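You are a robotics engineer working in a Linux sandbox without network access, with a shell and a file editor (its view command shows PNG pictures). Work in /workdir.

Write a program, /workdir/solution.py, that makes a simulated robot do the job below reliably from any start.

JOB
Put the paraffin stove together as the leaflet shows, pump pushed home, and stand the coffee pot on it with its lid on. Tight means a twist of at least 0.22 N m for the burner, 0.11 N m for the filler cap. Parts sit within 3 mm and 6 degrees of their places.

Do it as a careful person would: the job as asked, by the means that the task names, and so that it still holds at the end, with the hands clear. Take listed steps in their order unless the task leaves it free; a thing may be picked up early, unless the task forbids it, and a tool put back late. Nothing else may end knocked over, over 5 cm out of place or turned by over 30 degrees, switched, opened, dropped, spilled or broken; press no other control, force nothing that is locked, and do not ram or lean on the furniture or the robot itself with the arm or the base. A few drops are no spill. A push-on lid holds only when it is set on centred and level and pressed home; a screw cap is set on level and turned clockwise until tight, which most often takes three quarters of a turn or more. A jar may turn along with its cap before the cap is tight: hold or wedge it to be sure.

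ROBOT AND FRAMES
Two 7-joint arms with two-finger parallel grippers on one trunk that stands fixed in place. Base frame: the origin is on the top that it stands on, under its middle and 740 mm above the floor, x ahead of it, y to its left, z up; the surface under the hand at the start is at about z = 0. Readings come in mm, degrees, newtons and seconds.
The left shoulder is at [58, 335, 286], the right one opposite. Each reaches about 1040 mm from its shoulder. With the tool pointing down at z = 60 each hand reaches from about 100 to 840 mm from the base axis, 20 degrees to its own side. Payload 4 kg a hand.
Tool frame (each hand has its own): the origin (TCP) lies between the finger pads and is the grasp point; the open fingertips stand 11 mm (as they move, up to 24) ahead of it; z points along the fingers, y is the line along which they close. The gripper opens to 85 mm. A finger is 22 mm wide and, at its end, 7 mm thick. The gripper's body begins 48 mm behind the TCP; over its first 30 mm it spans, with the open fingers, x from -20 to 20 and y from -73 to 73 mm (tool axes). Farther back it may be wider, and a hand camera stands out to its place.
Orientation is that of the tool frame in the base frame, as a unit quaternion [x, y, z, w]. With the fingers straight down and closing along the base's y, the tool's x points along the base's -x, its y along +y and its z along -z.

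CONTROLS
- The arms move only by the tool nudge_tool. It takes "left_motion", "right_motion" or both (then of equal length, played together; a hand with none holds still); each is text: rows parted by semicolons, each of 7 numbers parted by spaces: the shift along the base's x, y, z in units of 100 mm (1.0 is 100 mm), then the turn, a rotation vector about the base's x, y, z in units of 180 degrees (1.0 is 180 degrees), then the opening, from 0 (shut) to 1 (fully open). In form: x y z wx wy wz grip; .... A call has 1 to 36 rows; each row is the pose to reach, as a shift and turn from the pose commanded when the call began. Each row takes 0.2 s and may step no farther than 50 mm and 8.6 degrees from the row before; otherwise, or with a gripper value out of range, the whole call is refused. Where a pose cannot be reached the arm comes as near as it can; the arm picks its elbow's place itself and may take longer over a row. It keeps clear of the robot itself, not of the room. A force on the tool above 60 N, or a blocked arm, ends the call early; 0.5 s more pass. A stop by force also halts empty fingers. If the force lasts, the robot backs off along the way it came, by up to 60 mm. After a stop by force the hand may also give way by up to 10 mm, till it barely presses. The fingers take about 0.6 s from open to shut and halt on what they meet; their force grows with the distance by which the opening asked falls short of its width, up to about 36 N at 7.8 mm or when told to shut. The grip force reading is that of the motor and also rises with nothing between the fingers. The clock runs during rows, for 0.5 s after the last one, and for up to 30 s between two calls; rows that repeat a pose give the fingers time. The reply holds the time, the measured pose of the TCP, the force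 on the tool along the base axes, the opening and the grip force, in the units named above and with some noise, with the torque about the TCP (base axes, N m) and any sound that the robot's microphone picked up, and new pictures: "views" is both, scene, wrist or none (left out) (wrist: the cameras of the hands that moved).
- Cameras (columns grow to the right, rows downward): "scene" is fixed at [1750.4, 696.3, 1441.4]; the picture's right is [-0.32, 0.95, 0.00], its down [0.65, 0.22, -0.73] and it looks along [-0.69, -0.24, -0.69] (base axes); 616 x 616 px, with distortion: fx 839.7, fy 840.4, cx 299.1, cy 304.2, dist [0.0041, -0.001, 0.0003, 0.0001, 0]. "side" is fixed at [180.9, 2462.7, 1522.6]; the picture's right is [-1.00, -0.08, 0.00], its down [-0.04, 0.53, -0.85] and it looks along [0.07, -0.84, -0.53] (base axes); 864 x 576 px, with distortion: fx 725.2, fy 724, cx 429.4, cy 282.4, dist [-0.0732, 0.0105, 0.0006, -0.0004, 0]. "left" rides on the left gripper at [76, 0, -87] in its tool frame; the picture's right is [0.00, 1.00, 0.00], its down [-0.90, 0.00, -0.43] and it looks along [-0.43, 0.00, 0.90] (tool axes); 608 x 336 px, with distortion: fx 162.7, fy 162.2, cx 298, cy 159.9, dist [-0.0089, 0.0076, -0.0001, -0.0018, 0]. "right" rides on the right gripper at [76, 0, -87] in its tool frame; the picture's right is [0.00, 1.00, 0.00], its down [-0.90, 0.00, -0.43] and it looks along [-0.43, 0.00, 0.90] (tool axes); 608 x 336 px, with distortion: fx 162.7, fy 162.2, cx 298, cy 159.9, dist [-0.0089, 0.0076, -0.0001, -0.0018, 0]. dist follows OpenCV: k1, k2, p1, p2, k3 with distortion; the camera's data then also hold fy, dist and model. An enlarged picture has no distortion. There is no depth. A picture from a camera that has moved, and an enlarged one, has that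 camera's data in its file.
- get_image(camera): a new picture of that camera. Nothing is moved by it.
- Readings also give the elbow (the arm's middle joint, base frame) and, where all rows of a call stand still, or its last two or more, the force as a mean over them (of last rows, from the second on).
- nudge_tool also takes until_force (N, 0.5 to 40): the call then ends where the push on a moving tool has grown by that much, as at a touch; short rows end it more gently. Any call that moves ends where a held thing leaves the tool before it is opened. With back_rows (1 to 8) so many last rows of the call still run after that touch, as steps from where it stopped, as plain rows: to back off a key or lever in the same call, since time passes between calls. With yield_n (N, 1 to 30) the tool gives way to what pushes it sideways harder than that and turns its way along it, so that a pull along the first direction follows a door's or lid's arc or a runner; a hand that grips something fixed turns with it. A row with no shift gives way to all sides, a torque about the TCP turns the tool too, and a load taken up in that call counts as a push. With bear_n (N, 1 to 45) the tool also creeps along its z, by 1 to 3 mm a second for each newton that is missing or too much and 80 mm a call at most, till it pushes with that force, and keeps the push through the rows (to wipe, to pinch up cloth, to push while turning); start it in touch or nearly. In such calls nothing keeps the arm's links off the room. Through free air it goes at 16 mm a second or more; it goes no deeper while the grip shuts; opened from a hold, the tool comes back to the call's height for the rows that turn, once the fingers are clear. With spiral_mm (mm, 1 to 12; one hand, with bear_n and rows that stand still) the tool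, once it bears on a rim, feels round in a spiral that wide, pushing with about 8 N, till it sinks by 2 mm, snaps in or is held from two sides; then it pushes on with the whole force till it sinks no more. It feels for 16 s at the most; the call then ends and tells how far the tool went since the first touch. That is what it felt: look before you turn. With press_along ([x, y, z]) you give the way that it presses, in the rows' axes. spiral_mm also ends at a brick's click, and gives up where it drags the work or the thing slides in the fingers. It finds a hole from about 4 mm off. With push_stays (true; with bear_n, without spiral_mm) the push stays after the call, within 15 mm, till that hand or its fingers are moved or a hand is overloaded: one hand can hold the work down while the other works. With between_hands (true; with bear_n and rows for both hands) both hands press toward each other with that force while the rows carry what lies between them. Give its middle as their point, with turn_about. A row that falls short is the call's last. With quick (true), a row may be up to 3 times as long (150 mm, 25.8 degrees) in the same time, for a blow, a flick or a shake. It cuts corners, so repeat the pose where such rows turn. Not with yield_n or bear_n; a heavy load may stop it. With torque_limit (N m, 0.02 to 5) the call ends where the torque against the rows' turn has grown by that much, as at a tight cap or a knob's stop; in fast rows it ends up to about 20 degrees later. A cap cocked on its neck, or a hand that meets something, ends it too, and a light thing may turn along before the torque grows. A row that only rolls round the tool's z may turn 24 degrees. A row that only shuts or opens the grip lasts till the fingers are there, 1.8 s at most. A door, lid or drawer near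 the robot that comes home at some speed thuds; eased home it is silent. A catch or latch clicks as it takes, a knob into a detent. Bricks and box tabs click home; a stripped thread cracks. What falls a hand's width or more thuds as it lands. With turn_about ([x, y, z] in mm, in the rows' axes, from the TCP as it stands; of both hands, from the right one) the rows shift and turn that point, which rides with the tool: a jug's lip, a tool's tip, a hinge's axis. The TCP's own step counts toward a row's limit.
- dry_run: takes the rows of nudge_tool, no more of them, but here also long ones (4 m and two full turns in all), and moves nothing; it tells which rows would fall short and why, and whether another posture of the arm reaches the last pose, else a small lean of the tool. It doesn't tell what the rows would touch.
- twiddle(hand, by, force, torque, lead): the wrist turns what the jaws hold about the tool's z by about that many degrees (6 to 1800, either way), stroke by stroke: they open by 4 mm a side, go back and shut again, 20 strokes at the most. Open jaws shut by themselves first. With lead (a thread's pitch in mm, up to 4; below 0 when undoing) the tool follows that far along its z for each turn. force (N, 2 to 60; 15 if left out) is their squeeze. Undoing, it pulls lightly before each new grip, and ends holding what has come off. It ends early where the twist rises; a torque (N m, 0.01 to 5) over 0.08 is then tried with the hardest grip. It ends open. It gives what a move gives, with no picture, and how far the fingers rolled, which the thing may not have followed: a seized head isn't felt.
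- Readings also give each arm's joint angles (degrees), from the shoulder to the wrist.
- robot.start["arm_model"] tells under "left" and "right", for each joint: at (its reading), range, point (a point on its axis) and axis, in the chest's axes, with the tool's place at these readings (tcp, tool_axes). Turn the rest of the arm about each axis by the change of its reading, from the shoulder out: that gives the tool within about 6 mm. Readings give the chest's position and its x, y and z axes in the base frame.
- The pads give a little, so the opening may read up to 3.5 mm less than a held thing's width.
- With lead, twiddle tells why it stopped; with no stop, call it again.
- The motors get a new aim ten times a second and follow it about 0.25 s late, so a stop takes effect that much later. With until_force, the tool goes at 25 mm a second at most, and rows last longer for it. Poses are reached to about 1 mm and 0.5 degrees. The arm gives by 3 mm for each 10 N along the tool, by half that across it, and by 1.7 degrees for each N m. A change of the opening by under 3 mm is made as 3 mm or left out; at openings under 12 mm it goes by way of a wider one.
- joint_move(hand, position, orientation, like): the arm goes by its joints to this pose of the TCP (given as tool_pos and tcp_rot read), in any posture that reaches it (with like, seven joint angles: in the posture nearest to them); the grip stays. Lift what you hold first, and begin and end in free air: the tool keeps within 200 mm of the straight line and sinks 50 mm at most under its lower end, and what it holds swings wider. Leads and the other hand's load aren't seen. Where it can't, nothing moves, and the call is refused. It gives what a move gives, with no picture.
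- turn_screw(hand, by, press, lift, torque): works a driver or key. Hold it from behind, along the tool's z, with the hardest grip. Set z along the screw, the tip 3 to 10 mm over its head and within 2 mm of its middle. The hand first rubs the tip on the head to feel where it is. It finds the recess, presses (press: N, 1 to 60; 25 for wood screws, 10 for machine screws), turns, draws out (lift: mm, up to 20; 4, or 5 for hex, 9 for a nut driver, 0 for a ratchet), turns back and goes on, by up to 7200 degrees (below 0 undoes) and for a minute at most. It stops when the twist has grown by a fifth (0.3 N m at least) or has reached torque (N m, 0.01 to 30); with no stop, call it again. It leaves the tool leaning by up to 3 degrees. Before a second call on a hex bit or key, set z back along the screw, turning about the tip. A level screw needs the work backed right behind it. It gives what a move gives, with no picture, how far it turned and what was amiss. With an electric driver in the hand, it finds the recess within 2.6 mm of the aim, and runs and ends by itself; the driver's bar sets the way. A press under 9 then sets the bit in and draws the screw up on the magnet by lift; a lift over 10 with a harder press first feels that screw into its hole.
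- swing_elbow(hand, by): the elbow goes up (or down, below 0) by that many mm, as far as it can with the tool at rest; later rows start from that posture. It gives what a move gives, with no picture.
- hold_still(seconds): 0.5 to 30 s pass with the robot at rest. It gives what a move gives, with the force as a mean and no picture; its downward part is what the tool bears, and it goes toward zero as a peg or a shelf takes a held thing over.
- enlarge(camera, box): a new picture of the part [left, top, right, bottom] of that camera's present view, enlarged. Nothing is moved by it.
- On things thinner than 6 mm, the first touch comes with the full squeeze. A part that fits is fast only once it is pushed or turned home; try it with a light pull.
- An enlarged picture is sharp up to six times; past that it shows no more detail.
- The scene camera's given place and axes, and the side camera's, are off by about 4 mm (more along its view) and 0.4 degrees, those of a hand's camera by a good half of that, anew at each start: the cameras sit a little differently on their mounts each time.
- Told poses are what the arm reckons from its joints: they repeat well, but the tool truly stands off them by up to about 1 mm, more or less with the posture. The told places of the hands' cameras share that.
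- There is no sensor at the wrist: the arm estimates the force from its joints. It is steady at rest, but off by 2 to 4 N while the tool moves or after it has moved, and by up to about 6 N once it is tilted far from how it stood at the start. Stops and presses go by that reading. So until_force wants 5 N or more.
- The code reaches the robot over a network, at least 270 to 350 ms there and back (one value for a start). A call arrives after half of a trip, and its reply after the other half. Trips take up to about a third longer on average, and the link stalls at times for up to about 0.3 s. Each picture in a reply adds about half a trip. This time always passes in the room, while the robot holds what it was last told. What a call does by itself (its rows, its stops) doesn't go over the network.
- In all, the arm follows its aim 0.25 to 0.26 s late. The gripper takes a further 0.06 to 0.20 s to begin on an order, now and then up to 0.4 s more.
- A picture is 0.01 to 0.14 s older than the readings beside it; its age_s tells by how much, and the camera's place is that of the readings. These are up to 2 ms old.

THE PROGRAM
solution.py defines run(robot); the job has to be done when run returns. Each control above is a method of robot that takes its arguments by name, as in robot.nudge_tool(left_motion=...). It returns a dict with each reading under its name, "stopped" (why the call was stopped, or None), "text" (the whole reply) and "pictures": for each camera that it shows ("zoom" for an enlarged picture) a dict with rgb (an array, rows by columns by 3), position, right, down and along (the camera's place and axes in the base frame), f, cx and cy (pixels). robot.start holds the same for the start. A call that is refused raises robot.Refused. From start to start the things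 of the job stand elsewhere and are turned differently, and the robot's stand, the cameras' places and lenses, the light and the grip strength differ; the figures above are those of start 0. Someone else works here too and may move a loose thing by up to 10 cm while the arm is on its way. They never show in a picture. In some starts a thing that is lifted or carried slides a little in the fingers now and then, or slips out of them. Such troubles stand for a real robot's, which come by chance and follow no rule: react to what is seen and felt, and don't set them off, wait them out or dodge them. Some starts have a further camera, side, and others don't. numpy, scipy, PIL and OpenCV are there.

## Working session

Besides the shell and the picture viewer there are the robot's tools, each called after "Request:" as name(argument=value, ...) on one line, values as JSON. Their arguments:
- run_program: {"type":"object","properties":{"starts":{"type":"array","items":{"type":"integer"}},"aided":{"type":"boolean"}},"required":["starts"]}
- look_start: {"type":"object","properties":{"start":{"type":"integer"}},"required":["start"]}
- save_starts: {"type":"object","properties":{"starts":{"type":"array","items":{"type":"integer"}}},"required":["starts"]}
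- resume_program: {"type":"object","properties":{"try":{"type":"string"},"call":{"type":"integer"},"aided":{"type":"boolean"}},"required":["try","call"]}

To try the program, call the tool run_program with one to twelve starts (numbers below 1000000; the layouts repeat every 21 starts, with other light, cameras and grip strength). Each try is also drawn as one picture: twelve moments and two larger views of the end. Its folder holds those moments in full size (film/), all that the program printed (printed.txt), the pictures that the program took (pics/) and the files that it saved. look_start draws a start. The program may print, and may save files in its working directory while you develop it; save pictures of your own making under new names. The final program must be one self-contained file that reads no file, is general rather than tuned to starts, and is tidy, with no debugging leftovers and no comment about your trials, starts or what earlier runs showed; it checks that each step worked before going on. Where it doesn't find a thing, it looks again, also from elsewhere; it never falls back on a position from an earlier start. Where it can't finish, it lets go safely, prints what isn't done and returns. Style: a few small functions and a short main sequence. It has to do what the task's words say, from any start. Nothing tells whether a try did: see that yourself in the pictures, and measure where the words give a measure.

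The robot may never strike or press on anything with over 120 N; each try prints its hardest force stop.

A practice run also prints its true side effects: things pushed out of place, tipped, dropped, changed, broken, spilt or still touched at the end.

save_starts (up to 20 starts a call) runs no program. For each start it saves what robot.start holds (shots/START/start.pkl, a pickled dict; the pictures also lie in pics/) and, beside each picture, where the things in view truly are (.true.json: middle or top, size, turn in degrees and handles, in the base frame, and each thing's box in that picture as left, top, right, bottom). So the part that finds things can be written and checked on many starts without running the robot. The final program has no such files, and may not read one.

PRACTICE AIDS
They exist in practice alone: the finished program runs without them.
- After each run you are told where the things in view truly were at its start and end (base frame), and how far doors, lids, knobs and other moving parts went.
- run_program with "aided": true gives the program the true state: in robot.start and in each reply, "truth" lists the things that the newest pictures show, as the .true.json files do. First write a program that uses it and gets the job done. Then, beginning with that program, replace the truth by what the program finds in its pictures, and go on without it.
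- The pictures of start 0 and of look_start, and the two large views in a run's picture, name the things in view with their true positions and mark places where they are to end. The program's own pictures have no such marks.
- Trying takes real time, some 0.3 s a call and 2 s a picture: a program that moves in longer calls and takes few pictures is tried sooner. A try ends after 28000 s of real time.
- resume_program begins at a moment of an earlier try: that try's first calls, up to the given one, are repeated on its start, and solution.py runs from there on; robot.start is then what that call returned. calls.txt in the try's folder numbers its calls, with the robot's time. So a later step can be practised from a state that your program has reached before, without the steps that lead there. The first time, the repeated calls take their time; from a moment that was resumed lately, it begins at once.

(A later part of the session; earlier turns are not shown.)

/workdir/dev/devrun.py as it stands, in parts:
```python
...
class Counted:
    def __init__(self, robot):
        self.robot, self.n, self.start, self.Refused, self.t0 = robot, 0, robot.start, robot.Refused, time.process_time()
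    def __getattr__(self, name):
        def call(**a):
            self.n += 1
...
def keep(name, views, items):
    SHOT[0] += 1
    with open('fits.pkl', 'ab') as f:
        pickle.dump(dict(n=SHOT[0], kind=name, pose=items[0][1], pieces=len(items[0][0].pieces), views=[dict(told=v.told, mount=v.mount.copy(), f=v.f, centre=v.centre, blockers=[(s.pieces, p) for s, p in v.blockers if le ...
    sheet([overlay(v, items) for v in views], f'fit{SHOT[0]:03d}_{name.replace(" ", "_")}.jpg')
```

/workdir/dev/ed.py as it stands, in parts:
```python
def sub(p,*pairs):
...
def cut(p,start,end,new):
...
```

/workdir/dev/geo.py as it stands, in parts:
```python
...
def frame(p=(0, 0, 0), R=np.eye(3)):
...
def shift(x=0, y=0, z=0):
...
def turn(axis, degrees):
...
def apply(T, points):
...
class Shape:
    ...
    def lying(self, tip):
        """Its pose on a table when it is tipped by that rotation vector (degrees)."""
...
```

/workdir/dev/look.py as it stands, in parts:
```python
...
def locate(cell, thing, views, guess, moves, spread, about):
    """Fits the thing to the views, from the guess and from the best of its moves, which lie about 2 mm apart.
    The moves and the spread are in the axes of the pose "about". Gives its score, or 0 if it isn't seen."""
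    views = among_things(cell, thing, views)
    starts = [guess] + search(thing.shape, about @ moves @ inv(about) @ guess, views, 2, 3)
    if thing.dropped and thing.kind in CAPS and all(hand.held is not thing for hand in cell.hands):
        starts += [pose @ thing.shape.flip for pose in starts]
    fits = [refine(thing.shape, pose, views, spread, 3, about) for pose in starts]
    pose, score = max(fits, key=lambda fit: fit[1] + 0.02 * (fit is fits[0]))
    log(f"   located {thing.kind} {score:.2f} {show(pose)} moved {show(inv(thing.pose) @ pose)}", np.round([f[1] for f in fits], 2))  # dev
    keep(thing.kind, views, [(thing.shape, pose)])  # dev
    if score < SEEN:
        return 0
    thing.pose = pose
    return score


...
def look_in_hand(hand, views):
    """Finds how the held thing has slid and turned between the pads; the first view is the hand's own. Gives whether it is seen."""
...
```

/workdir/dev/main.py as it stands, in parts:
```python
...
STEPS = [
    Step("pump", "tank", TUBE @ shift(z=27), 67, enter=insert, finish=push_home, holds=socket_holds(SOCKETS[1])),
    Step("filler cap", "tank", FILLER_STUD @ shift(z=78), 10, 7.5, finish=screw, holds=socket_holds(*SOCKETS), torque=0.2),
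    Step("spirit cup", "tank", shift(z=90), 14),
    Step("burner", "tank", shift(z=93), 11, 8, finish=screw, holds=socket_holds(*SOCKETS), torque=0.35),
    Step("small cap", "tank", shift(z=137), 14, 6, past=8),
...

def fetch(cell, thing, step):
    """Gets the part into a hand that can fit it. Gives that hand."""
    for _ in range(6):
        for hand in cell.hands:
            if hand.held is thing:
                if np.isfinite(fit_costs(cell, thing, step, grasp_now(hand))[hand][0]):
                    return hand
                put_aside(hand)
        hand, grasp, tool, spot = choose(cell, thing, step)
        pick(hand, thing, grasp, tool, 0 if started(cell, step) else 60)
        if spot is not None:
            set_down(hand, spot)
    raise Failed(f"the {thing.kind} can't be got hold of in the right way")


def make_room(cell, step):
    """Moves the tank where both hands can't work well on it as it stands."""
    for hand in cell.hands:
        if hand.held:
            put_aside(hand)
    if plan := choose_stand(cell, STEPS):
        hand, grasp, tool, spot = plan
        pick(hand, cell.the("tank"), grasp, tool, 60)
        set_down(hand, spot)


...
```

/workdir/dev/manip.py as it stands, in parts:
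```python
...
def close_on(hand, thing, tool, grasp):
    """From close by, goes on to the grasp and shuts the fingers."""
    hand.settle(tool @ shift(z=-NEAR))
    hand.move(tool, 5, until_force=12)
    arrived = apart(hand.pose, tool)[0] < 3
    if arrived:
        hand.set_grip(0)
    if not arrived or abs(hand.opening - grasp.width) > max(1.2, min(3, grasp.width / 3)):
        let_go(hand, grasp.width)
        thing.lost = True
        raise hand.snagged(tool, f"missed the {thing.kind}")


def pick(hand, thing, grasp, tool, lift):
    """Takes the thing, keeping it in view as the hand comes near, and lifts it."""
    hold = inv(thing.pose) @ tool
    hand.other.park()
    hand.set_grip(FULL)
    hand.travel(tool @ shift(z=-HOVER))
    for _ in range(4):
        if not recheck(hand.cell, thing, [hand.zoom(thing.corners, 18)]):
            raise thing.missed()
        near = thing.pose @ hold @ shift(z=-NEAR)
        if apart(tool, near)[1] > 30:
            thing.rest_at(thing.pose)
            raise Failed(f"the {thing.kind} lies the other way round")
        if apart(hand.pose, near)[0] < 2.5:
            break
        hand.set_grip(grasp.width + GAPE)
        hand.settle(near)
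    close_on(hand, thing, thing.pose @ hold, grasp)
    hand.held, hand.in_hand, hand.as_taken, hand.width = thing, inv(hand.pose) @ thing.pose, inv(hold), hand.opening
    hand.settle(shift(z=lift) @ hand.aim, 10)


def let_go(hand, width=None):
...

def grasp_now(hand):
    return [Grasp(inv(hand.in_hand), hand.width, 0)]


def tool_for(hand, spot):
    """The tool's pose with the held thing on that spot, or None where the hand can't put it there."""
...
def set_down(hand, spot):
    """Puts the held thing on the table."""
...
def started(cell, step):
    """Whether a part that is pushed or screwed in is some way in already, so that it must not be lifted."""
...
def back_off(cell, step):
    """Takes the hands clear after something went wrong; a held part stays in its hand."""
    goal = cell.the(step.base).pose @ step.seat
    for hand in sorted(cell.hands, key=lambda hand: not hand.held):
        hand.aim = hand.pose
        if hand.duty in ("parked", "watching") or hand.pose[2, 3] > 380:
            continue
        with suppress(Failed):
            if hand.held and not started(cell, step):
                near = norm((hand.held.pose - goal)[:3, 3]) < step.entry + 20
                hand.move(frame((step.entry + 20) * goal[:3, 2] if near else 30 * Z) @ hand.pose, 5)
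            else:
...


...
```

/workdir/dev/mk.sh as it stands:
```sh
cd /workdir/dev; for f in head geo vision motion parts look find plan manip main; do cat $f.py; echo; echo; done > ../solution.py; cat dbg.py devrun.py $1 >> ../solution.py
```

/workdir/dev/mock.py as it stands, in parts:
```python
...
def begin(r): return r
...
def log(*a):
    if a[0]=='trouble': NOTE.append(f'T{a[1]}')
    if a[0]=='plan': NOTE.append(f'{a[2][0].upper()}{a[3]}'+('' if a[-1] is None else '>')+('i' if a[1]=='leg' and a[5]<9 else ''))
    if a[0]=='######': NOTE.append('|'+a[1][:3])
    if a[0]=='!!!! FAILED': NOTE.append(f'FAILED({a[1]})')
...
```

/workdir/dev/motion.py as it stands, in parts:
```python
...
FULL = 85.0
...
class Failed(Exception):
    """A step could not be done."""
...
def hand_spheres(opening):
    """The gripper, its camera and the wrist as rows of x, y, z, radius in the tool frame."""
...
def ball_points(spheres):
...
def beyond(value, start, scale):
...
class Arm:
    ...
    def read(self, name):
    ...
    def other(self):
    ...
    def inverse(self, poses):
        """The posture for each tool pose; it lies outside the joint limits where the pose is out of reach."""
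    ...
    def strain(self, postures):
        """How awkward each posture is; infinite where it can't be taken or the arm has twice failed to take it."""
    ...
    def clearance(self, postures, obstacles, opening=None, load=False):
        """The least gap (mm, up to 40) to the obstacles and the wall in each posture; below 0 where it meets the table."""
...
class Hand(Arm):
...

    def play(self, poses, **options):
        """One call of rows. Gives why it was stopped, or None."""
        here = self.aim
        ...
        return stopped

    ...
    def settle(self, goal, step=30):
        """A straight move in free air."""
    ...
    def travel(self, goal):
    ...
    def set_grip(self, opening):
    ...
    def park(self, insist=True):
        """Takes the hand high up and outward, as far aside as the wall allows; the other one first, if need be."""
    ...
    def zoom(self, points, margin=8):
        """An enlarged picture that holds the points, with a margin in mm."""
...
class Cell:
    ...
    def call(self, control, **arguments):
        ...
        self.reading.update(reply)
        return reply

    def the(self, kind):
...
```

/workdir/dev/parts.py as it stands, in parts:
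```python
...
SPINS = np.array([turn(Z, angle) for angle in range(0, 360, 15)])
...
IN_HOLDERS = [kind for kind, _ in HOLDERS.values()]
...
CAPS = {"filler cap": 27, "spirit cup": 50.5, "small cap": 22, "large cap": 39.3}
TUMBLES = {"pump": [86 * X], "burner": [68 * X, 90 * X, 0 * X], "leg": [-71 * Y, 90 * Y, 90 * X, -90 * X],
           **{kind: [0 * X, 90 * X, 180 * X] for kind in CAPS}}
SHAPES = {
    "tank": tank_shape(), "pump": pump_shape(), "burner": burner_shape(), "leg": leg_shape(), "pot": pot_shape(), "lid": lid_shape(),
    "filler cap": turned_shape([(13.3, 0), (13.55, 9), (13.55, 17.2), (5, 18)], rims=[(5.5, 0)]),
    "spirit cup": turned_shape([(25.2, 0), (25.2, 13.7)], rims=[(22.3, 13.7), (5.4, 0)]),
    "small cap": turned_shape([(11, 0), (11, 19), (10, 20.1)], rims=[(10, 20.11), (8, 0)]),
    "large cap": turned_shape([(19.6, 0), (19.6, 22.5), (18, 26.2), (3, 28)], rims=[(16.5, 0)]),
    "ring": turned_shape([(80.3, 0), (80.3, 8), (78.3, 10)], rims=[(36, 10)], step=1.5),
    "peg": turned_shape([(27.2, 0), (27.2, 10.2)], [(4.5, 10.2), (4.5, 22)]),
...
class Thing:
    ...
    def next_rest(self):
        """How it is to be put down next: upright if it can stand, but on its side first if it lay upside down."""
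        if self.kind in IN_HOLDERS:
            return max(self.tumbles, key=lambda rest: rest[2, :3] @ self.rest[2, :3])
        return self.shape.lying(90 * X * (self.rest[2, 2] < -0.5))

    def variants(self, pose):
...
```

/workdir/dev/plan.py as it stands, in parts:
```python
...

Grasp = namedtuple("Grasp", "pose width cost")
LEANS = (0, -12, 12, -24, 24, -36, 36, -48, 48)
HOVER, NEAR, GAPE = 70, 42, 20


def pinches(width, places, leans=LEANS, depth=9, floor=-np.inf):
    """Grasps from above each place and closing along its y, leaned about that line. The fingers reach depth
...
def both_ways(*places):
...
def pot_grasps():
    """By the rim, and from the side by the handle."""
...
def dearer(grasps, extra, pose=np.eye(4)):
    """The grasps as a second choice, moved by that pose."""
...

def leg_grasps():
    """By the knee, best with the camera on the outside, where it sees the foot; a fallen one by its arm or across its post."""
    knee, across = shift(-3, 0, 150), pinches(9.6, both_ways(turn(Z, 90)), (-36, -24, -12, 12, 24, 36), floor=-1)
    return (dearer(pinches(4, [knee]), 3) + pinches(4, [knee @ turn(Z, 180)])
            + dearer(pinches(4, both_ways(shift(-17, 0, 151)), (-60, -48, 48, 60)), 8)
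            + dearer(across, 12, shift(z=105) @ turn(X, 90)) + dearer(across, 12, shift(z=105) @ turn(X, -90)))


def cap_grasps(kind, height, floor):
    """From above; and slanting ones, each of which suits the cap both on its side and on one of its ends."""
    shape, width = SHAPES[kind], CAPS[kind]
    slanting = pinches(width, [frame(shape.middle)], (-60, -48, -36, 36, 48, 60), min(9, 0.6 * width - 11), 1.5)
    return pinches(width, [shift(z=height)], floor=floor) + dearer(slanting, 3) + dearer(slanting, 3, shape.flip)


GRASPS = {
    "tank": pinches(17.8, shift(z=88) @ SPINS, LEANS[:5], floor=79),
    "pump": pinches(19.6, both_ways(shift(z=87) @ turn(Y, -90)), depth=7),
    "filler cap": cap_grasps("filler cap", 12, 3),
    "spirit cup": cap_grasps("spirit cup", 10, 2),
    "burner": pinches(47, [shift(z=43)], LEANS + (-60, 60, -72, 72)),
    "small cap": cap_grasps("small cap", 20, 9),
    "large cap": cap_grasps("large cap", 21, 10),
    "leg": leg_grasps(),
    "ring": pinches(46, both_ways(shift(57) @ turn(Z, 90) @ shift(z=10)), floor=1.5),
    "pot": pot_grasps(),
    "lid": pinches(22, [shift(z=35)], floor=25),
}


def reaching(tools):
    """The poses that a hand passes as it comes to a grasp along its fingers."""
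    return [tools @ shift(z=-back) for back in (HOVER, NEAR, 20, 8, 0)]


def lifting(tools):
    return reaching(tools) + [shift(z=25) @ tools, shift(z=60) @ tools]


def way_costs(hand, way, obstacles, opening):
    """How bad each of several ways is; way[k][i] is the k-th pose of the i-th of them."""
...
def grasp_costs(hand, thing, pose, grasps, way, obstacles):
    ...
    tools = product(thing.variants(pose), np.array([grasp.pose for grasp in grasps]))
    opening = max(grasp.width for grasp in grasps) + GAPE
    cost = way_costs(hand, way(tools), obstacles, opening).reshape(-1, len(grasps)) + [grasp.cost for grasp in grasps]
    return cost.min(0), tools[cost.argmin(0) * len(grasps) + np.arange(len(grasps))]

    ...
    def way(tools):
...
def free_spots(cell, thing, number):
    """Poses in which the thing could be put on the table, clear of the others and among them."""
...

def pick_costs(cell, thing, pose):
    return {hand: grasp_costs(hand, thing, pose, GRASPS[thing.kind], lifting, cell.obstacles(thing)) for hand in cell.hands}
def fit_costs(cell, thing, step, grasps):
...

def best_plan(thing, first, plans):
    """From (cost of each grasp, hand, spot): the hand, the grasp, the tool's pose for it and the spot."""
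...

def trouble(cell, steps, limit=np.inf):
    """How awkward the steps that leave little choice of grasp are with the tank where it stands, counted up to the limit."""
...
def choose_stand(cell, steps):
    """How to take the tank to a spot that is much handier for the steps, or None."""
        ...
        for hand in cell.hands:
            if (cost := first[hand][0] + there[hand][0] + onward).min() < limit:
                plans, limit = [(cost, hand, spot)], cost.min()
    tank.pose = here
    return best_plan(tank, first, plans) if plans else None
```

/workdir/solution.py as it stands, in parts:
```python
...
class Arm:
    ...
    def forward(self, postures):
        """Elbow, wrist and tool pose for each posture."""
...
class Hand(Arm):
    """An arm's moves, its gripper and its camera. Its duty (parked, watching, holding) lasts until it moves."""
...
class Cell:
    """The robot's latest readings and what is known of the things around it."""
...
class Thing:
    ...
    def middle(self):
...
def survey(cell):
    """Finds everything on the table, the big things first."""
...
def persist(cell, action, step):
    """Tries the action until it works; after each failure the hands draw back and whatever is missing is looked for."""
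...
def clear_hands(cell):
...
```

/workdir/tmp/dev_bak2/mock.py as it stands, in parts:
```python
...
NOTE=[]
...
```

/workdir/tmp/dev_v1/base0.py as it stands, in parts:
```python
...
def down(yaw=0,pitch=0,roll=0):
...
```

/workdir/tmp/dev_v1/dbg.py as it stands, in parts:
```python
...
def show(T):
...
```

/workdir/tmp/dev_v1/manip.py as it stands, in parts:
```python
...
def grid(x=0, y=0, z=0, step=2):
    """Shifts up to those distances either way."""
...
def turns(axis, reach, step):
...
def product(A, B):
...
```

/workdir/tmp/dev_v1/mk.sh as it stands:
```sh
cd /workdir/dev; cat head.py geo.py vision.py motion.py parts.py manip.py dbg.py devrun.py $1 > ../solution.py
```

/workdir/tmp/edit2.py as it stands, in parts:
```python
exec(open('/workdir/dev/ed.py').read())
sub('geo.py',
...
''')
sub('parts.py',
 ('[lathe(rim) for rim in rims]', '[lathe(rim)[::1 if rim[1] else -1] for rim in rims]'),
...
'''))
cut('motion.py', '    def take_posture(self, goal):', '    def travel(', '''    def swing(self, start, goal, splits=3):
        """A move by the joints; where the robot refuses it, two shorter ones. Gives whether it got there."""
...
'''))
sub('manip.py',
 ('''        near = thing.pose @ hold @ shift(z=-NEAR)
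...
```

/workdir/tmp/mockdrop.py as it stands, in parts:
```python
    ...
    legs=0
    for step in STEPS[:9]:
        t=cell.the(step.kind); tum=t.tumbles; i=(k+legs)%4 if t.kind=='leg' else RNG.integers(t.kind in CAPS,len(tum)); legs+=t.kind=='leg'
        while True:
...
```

```bash
cd /workdir && rm -rf tmp/dev_bak4 && cp -r dev tmp/dev_bak4 && cat > tmp/edit3.py <<'EOF'
exec(open('/workdir/dev/ed.py').read())
# ---- parts
sub('parts.py',
 ('''           **{kind: [0 * X, 90 * X, 180 * X] for kind in CAPS}}''',
  '''           "ring": [0 * X, 180 * X], "lid": [0 * X, 140 * X, 180 * X], **{kind: [0 * X, 90 * X, 180 * X] for kind in CAPS}}'''),
 ('rims=[(36, 10)], step=1.5)', 'rims=[(36, 10), (36, 0)], step=1.5)'),
 ('''        """How it is to be put down next: upright if it can stand, but on its side first if it lay upside down."""
        if self.kind in IN_HOLDERS:
            return max(self.tumbles, key=lambda rest: rest[2, :3] @ self.rest[2, :3])
        return self.shape.lying(90 * X * (self.rest[2, 2] < -0.5))
''', '''        """How it is to be put down next: upright if it can stand, else much as it lay."""
        return max(self.tumbles, key=lambda rest: rest[2, :3] @ self.rest[2, :3]) if self.kind in IN_HOLDERS else np.eye(4)
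'''))
sub('look.py', ('thing.dropped and thing.kind in CAPS and', 'thing.dropped and thing.kind in (*CAPS, "ring") and'))
# ---- plan
sub('plan.py',
 ('HOVER, NEAR, GAPE = 70, 42, 20', 'HOVER, NEAR, GAPE = 70, 42, 14\nMEETINGS = product(shift(420, 0, 330) @ grid(y=80, step=80), product(product(SPINS, turns(Y, 75, 15)), SPINS @ turn(Y, 90)))'),
 ('Grasp = namedtuple("Grasp", "pose width cost")\n', '''Grasp = namedtuple("Grasp", "pose width cost")
# What a hand does with a part, and how bad that is for each grasp: it fits it, sets it on a spot, or hands it over to another plan.
Plan = namedtuple("Plan", "cost hand spot after", defaults=(None, None))
'''))
cut('plan.py', 'def leg_grasps', 'def reaching', '''def leg_grasps():
    """By the knee, best with the camera on the outside, where it sees the foot; a fallen one by its arm or its post."""
    knee, post = shift(-3, 0, 150), [shift(z=z) for z in (35, 75, 115)]
    across = pinches(9.6, both_ways(turn(Z, 90)), range(-36, 37, 18), floor=-1)
    grasps = dearer(pinches(4, [knee]), 3) + pinches(4, [knee @ turn(Z, 180)])
    grasps += dearer(pinches(4, both_ways(shift(-17, 0, 151)), (-60, -48, 48, 60)), 8)
    for place in post:
        grasps += dearer(across, 12, place @ turn(X, 90)) + dearer(across, 12, place @ turn(X, -90))
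        grasps += dearer(pinches(4, both_ways(np.eye(4)), range(-36, 37, 18), 5, -3.5), 12, place @ turn(Y, 90))
        grasps += dearer(pinches(4, both_ways(np.eye(4)), range(-36, 37, 18), 5, -3.5), 12, place @ turn(Y, -90))
    return grasps


def either_end(kind, grasps):
    """The grasps, and the like of them for the thing upside down."""
    return grasps + dearer(grasps, 3, SHAPES[kind].flip)


def cap_grasps(kind, height, floor):
    """From above or below; one that lies on its side is taken by its lower half, or at a slant that also suits it upright."""
    shape, width = SHAPES[kind], CAPS[kind]
    slanting = pinches(width, [frame(shape.middle)], (-60, -48, -36, 36, 48, 60), min(9, 0.6 * width - 11), 1.5)
    sideways = pinches(width, [shift(z=-1)], (-90, 90), 6) + pinches(width, [shift(z=1)], (-110, 110), 6)
    return either_end(kind, pinches(width, [shift(z=height)], floor=floor)) + dearer(slanting, 3) + [g._replace(cost=6) for g in sideways]


GRASPS = {
    "tank": pinches(17.8, shift(z=88) @ SPINS, LEANS[:5], floor=79),
    "pump": pinches(19.6, both_ways(shift(z=87) @ turn(Y, -90)), depth=7) + dearer(pinches(13.8, both_ways(shift(z=59) @ turn(Y, -90)), depth=5), 9),
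    "filler cap": cap_grasps("filler cap", 12, 3),
    "spirit cup": cap_grasps("spirit cup", 10, 2),
    "burner": pinches(47, [shift(z=43)], LEANS + (-60, 60, -72, 72)) + dearer(pinches(20.6, [shift(z=4)], (-110, -90, -70, 70, 90, 110), 6), 0),
    "small cap": cap_grasps("small cap", 20, 9),
    "large cap": cap_grasps("large cap", 21, 10),
    "leg": leg_grasps(),
    "ring": either_end("ring", pinches(46, both_ways(shift(57) @ turn(Z, 90) @ shift(z=10)), floor=1.5)),
    "pot": pot_grasps(),
    "lid": pinches(22, [shift(z=35)], floor=25) + dearer(pinches(76, [np.eye(4)], floor=-8), 3, turn(X, 180)),
}


''')
sub('plan.py', ('''    opening = max(grasp.width for grasp in grasps) + GAPE
    cost = way_costs(hand, way(tools), obstacles, opening).reshape(-1, len(grasps)) + [grasp.cost for grasp in grasps]
''', '''    cost, widths = np.zeros(len(tools)), np.resize([grasp.width for grasp in grasps], len(tools))
    for width in set(widths):
        cost[widths == width] = way_costs(hand, way(tools[widths == width]), obstacles, min(FULL, width + GAPE))
    cost = cost.reshape(-1, len(grasps)) + [grasp.cost for grasp in grasps]
'''))
cut('plan.py', 'def best_plan', 'def trouble', '''def all_round(thing):
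    """The thing's grasps, for a round thing from four sides."""
    return [g for spin in SPINS[::6 if thing.shape.symmetric else 24] for g in dearer(GRASPS[thing.kind], 0, spin)]


def sharing_costs(held, grasps):
    """For each of the grasps: how bad it is while the other hand holds the thing as well."""
    def room(grasp):
        stages = [(grasp.width, 0)] + [(min(FULL, grasp.width + GAPE), back) for back in (0, 15, 40)]
        spheres = np.vstack([hand_spheres(opening) - [0, 0, back, 0] for opening, back in stages])
        return np.c_[apply(grasp.pose, spheres[:, :3]), spheres[:, 3]]

    holder, spheres = cKDTree(ball_points(room(held))), np.array([room(grasp) for grasp in grasps])
    gap = (holder.query(spheres[..., :3], distance_upper_bound=80)[0] - spheres[..., 3] * np.where(spheres[..., 3] > 15, 1.3, 1)).min(1)
    return np.where(gap > 0.5, 25 + 10 / (1 + np.abs(gap)), np.inf)


def meeting(taker, costs):
    """How this hand best takes the thing from the other, given what each grasp costs later on, and where in the air."""
    giver, thing, options = taker.other, taker.other.held, []
    grasps, obstacles = all_round(thing), taker.cell.obstacles()
    costs = sharing_costs(*grasp_now(giver), grasps) + np.resize(costs, len(grasps))
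    poses = MEETINGS @ frame(-thing.shape.middle)

    def offering(hand, grasp):
        far, near = (hand.inverse(tools) for tools in reaching(poses @ grasp.pose)[::4])
        cost = hand.strain(far) + hand.strain(near) + np.abs(far - near).max(1) / 10 + beyond(hand.outward * (poses @ grasp.pose)[:, 1, 2], -0.5, 0.2)
        cost[np.isfinite(cost)] += 40 - hand.clearance(near[np.isfinite(cost)], obstacles)
        return cost

    offered = offering(giver, *grasp_now(giver))
    for i in np.argsort(costs)[:8]:
        cost = costs[i] + offered + offering(taker, grasps[i])
        options.append((cost.min(), grasps[i], poses[cost.argmin()]))
    cost, grasp, pose = min(options, key=lambda option: option[0])
    log("meeting", round(cost, 1), round(costs.min(), 1), show(pose))  # dev
    if not np.isfinite(cost):
        raise Failed(f"the {thing.kind} can't be handed over")
    return grasp, pose


def best_plan(thing, first, plans):
    """The best of the plans, with the grasp for it and the tool's pose."""
    plan = min(plans, key=lambda plan: (first[plan.hand][0] + plan.cost).min())
    cost = first[plan.hand][0] + plan.cost
    log("plan", thing.kind, plan.hand.side, round(cost.min(), 1), "grasp", cost.argmin(), "first", round(first[plan.hand][0][cost.argmin()], 1), "over" if plan.after else None if plan.spot is None else show(plan.spot))  # dev
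    if not np.isfinite(cost.min()):
        raise Failed(f"neither hand can take the {thing.kind} to its place")
    return plan, GRASPS[thing.kind][cost.argmin()], first[plan.hand][1][cost.argmin()]


def choose(cell, thing, step):
    """How to take the thing for the step: straight there if that is handy, else by way of the table or of the other hand."""
    grasps = GRASPS[thing.kind]
    first, last = pick_costs(cell, thing, thing.pose), fit_costs(cell, thing, step, grasps)
    plans = [Plan(last[hand], hand) for hand in cell.hands]

    def worse_than(limit):
        return min((first[plan.hand][0] + plan.cost).min() for plan in plans) > limit

    for spot in free_spots(cell, thing, 16) if worse_than(40 if thing.kind in IN_HOLDERS else 8) else ():
        there = pick_costs(cell, thing, spot)
        onward = min((there[hand][0] + last[hand]).min() for hand in cell.hands)
        plans += [Plan(there[hand][0] + onward + 3, hand, spot) for hand in cell.hands]
    if worse_than(45):
        sharing = np.array([sharing_costs(held, all_round(thing)).reshape(-1, len(grasps)).min(0) for held in grasps])
        for _ in range(2):
            plans += [Plan((sharing + plan.cost).min(1), plan.hand.other, after=plan) for plan in plans]
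    return best_plan(thing, first, plans)


''')
sub('plan.py', ('''            if (cost := first[hand][0] + there[hand][0] + onward).min() < limit:
                plans, limit = [(cost, hand, spot)], cost.min()
''', '''            if (cost := (first[hand][0] + there[hand][0]).min() + onward) < limit:
                plans, limit = [Plan(there[hand][0], hand, spot)], cost
'''), ('def pick_costs', '''def grasp_now(hand):
    return [Grasp(inv(hand.in_hand), hand.width, 0)]


def pick_costs'''))
# ---- manip
sub('manip.py', ('''def grasp_now(hand):
    return [Grasp(inv(hand.in_hand), hand.width, 0)]


''', '''def hand_over(taker, costs):
    """Takes what the other hand holds, by a grasp that costs little later on."""
    giver, thing = taker.other, taker.other.held
    grasp, pose = meeting(taker, costs)
    taker.park()
    giver.travel(pose @ inv(giver.in_hand))
    taker.set_grip(min(FULL, grasp.width + GAPE))
    taker.travel(thing.pose @ grasp.pose @ shift(z=-HOVER))
    look_in_hand(giver, [hand.zoom(thing.corners, 15) for hand in (giver, taker)])
    close_on(taker, thing, thing.pose @ grasp.pose, grasp)
    taker.hold(thing, grasp)
    let_go(giver)


'''),
 ('        thing.lost = True\n        raise hand.snagged', '        thing.lost = hand.other.held is not thing\n        raise hand.snagged'),
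 ('    hold = inv(thing.pose) @ tool\n', '    thing.pose = tool @ inv(grasp.pose)\n'),
 ('near = thing.pose @ hold @ shift', 'near = thing.pose @ grasp.pose @ shift'),
 ('        hand.set_grip(grasp.width + GAPE)\n        hand.settle(near)', '        hand.set_grip(min(FULL, grasp.width + GAPE))\n        hand.settle(near)'),
 ('''    close_on(hand, thing, thing.pose @ hold, grasp)
    hand.held, hand.in_hand, hand.as_taken, hand.width = thing, inv(hand.pose) @ thing.pose, inv(hold), hand.opening
''', '''    close_on(hand, thing, thing.pose @ grasp.pose, grasp)
    hand.hold(thing, grasp)
'''),
 ('if hand.duty in ("parked", "watching") or hand.pose[2, 3] > 380:', 'if hand.duty in ("parked", "watching") or hand.pose[2, 3] > 300:'))
sub('motion.py', ('''    def play(self, poses, **options):''', '''    def hold(self, thing, grasp):
        """Notes what the fingers have shut on."""
        self.held, self.in_hand, self.as_taken, self.width = thing, inv(self.pose) @ thing.pose, inv(grasp.pose), self.opening

    def play(self, poses, **options):'''))
sub('main.py', ('''        hand, grasp, tool, spot = choose(cell, thing, step)
        pick(hand, thing, grasp, tool, 0 if started(cell, step) else 60)
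        if spot is not None:
            set_down(hand, spot)
''', '''        carry_out(thing, *choose(cell, thing, step), lift=0 if started(cell, step) else 60)
'''), ('''    if plan := choose_stand(cell, STEPS):
        hand, grasp, tool, spot = plan
        pick(hand, cell.the("tank"), grasp, tool, 60)
        set_down(hand, spot)
''', '''    if choice := choose_stand(cell, STEPS):
        carry_out(cell.the("tank"), *choice)
'''), ('def fetch(', '''def carry_out(thing, plan, grasp, tool, lift=60):
    pick(plan.hand, thing, grasp, tool, lift)
    while plan.after:
        plan = plan.after
        hand_over(plan.hand, plan.cost)
    if plan.spot is not None:
        set_down(plan.hand, plan.spot)


def fetch('''))
# ---- dev
sub('devrun.py', ('''            return r
        return call''', '''            for t in r.get('truth') or []:
                key = t['name'] if t['name'] != 'stove leg' else None; v = (*t['centre'], t['tilt'], t['yaw'] if 'tank' in t['name'] or 'coffee pot' == t['name'][-10:] or not key else 0)
                if v not in self.seen.get(key, [])[-(1 if key else 9):]:
                    self.seen.setdefault(key, []).append(v); log('#0 T', t['name'], *(int(x) for x in v))
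            return r
        return call'''), ('''robot.Refused, time.process_time()
''', '''robot.Refused, time.process_time()
        self.seen = {}
'''))
sub('mock.py', ("    if a[0]=='######'", "    if a[0]=='meeting': NOTE.append(f'M{a[1]}/{a[2]}')\n    if a[0]=='######'"), ("('' if a[-1] is None else '>')", "('' if a[-1] is None else '=' if a[-1]=='over' else '>')"))
EOF
python3 tmp/edit3.py
sed -i 's/for step in STEPS\[:9\]:/for step in STEPS:/; s/RNG.integers(t.kind in CAPS,len(tum))/RNG.integers(len(tum)>1 and t.kind!="burner",len(tum))/; s/TRIES=2/TRIES=1/' tmp/mockdrop.py
(OMP_NUM_THREADS=1 timeout 560 python3 tmp/mockdrop.py 0 3 > tmp/o1.txt 2>&1 &  OMP_NUM_THREADS=1 timeout 560 python3 tmp/mockdrop.py 6 9 > tmp/o2.txt 2>&1; wait); cat tmp/o1.txt tmp/o2.txt | cut -c1-1500
```

```text
0 225s <pump 0 room 25> |pum R1.8 <filler cap 2 room 17> |fil R33.4= M31.5/28.6 <spirit cup 1 room 7> |spi L22.1 <burner 0 room 12> |bur L20.2> L2.4 <small cap 1 room 40> |sma R21.2> L1.1 <large cap 1 room 69> |lar R23.1 ROW-OUT(right,[89, 45, 0, 115, 62, -20, 179]) ROW-OUT(right,[89, 45, 0, 115, 62, -20, 179]) <leg 0 room 10> |leg R3.2 <leg 1 room 8> |leg R37.6= M27.4/25.3 <leg 2 room 18> |leg Linfi FAILED(no hand leg to its place) GIVE UP <ring 1 room 112> |rin L28.8= M27.7/25.6 [75,0.7] <pot 0 room 44> |pot L0.7 [75,0.7] <lid 2 room 34> |lid R28.7= M40.0/25.6
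6 251s <pump 0 room 31> |pum R2.9 <filler cap 2 room 9> |fil R32.0= M30.8/28.7 <spirit cup 2 room 30> |spi R29.2= M27.8/25.7 <burner 2 room 4> |bur R2.9 <small cap 2 room 11> |sma R31.1= M29.7/27.5 <large cap 2 room 42> |lar R29.4= M28.3/26.2 <leg 2 room 4> |leg L38.1= M27.9/25.9 <leg 3 room 9> |leg L28.3 <leg 0 room 8> |leg L3.5 <ring 1 room 31> |rin L28.8= M27.6/25.6 <pot 0 room 10> |pot L1.2 <lid 2 room 4> |lid L29.4= M29.1/25.9
9 249s <pump 0 room 9> |pum L32.4> L2.1 <filler cap 2 room 35> |fil L31.9= M30.6/28.5 <spirit cup 1 room 12> |spi L33.2= M27.9/25.9 <burner 0 room 23> |bur L8.8> L2.5 <small cap 2 room 33> |sma L30.9= M29.6/27.5 <large cap 2 room 18> |lar L29.4= M28.3/26.2 <leg 1 room 7> |leg R38.1= M27.8/25.8 <leg 2 room 16> |leg L37.7= M27.2/25.1 <leg 3 room 18> |leg L30.9 <ring 1 room 23> |rin L28.8= M27.7/25.6 <pot 0 room 23> |pot L7.9 <lid 1 room 14> |lid L31.1= M55.9/25.6
```

```bash
cd /workdir && cat > dev/e10.py <<'EOF'
# experiment: let parts fall on purpose, to practise the recoveries
ARMED = {}
_swing, _pick = Hand.swing, pick
def drop(hand):
    thing = hand.held; ARMED.pop(thing.kind)
    log('>>>> DROP', thing.kind, 'from', thing.middle.round())
    hand.held = None; hand.set_grip(min(FULL, hand.opening + 10)); hand.cell.call('hold_still', seconds=1.5); hand.set_grip(0)
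    thing.lost = thing.dropped = True
    raise Failed(f'the {thing.kind} was let fall')
def swing(hand, start, goal, splits=3):
    if hand.held and hand.held.kind in ARMED:
        for f in np.linspace(ARMED[hand.held.kind], 0, 4):
            mid = start + f * (goal - start)
            if norm((hand.forward(mid[None])[2][0] - hand.cell.the('tank').pose)[:2, 3]) > 130: break
        if f > 0: _swing(hand, start, mid)
        drop(hand)
    return _swing(hand, start, goal, splits)
Hand.swing = swing
def run(robot):
    robot = begin(robot)
    cell = Cell(robot); rng = np.random.default_rng(int(abs(sum(robot.start['right_tool_pos'])) * 10)); skip = set(); n = 0
    survey(cell)
    persist(cell, make_room, STEPS[0])
    for step in STEPS:
        if step.kind in skip: continue
        if n < 6 and rng.uniform() < 0.55:
            ARMED[step.kind] = rng.uniform(0.3, 1) * (rng.uniform() < 0.75); n += 1
        try:
            persist(cell, assemble, step)
        except Failed as e:
            log('>>>> GIVE UP', step.kind, e)
            clear_hands(cell)
            for h in cell.hands:
                if h.held: h.held = None; h.set_grip(FULL)
            thing = cell.the(step.kind)
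            if step.kind == 'pot' or any(t.lost for t in cell.things if t is not thing): break
            if thing.lost: cell.things.remove(thing)
            else: thing.kind += ' left'
            skip |= {'spirit cup': {'burner', 'small cap', 'large cap'}, 'burner': {'small cap', 'large cap'}, 'leg': {'ring', 'pot'}, 'ring': {'pot'}}.get(step.kind, set())
    clear_hands(cell)
    log('cpu', round(time.process_time() - robot.t0))
EOF
sed -i 's/pieces=len(items/pieces=len(items/' dev/devrun.py; sh dev/mk.sh e10.py && python3 -c "import ast;ast.parse(open('solution.py').read())" && (OMP_NUM_THREADS=1 timeout 560 python3 dev/mock.py 9 12 14 16 > tmp/o1.txt 2>&1 &  OMP_NUM_THREADS=1 timeout 560 python3 dev/mock.py 10 15 13 17 > tmp/o2.txt 2>&1; wait); cat tmp/o1.txt tmp/o2.txt | cut -c1-600
```

```text
9 76s 227 T8.2 |pum R4.0 |fil R2.7 |spi R2.4 |bur R14.8> L2.5 |sma R1.1 |lar R0.7 |leg L0.4 |leg L1.2 |leg L0.3 |rin L0.6 |pot L8.2> L0.7 |lid L0.5
12 60s 241 T6.3 |pum R2.3 |fil L3.0 |spi R0.5 |bur L13.9> R2.3 |sma L1.1 |lar L0.7 |leg L0.4 |leg L0.4 |leg L0.3 |rin L0.6 |pot R15.7> L0.7 |lid L0.5
14 144s 246 T15.8 R0.3> |pum L3.3 |fil R3.4 |spi R0.5 |bur L8.7> R2.3 |sma R1.1 |lar L0.8 |leg L1.4 |leg R3.1 |leg L0.9 |rin L0.6 |pot L0.7 |lid R0.5
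16 228s 240 T13.3 R0.3> |pum L2.8 |fil R6.3> R2.3 |spi R0.5 |bur L19.9> R2.4 |sma L1.1 |lar L0.7 |leg L1.6 |leg L6.6 |leg L6.3i |rin L0.6 |pot L0.7 |lid R0.9
10 67s 269 T11.2 |pum R6.7 |fil R3.5 |spi R0.7 |bur L12.3> R2.6 |sma L1.8 |lar L0.7 |leg L2.2 |leg L1.5 |leg L1.2 |rin R1.7 |pot R0.9 |lid L0.5
15 178s 242 T13.5 L0.9> |pum L2.2 |fil L3.3 |spi R0.7 |bur L11.5> L2.4 |sma R1.7 |lar L0.9 |leg L1.6 |leg L1.5 |leg L1.6 |rin L0.6 |pot L0.7 |lid L0.5
13 150s 227 T14.2 |pum L9.7 |fil R2.3 |spi R0.5 |bur R26.9> L2.5 |sma R1.9 |lar R0.8 |leg L0.7 |leg R1.3 |leg L0.9 |rin L0.6 |pot L19.9 [75,0.8] |lid L1.1
17 109s 237 T106.1 L0.3> |pum L3.5 |fil R2.9 |spi L0.5 |bur L11.6> R2.7 |sma R1.3 |lar L0.7 |leg R0.4 |leg R0.4 |leg R2.0 |rin R0.6 |pot R0.7 |lid L0.5
```

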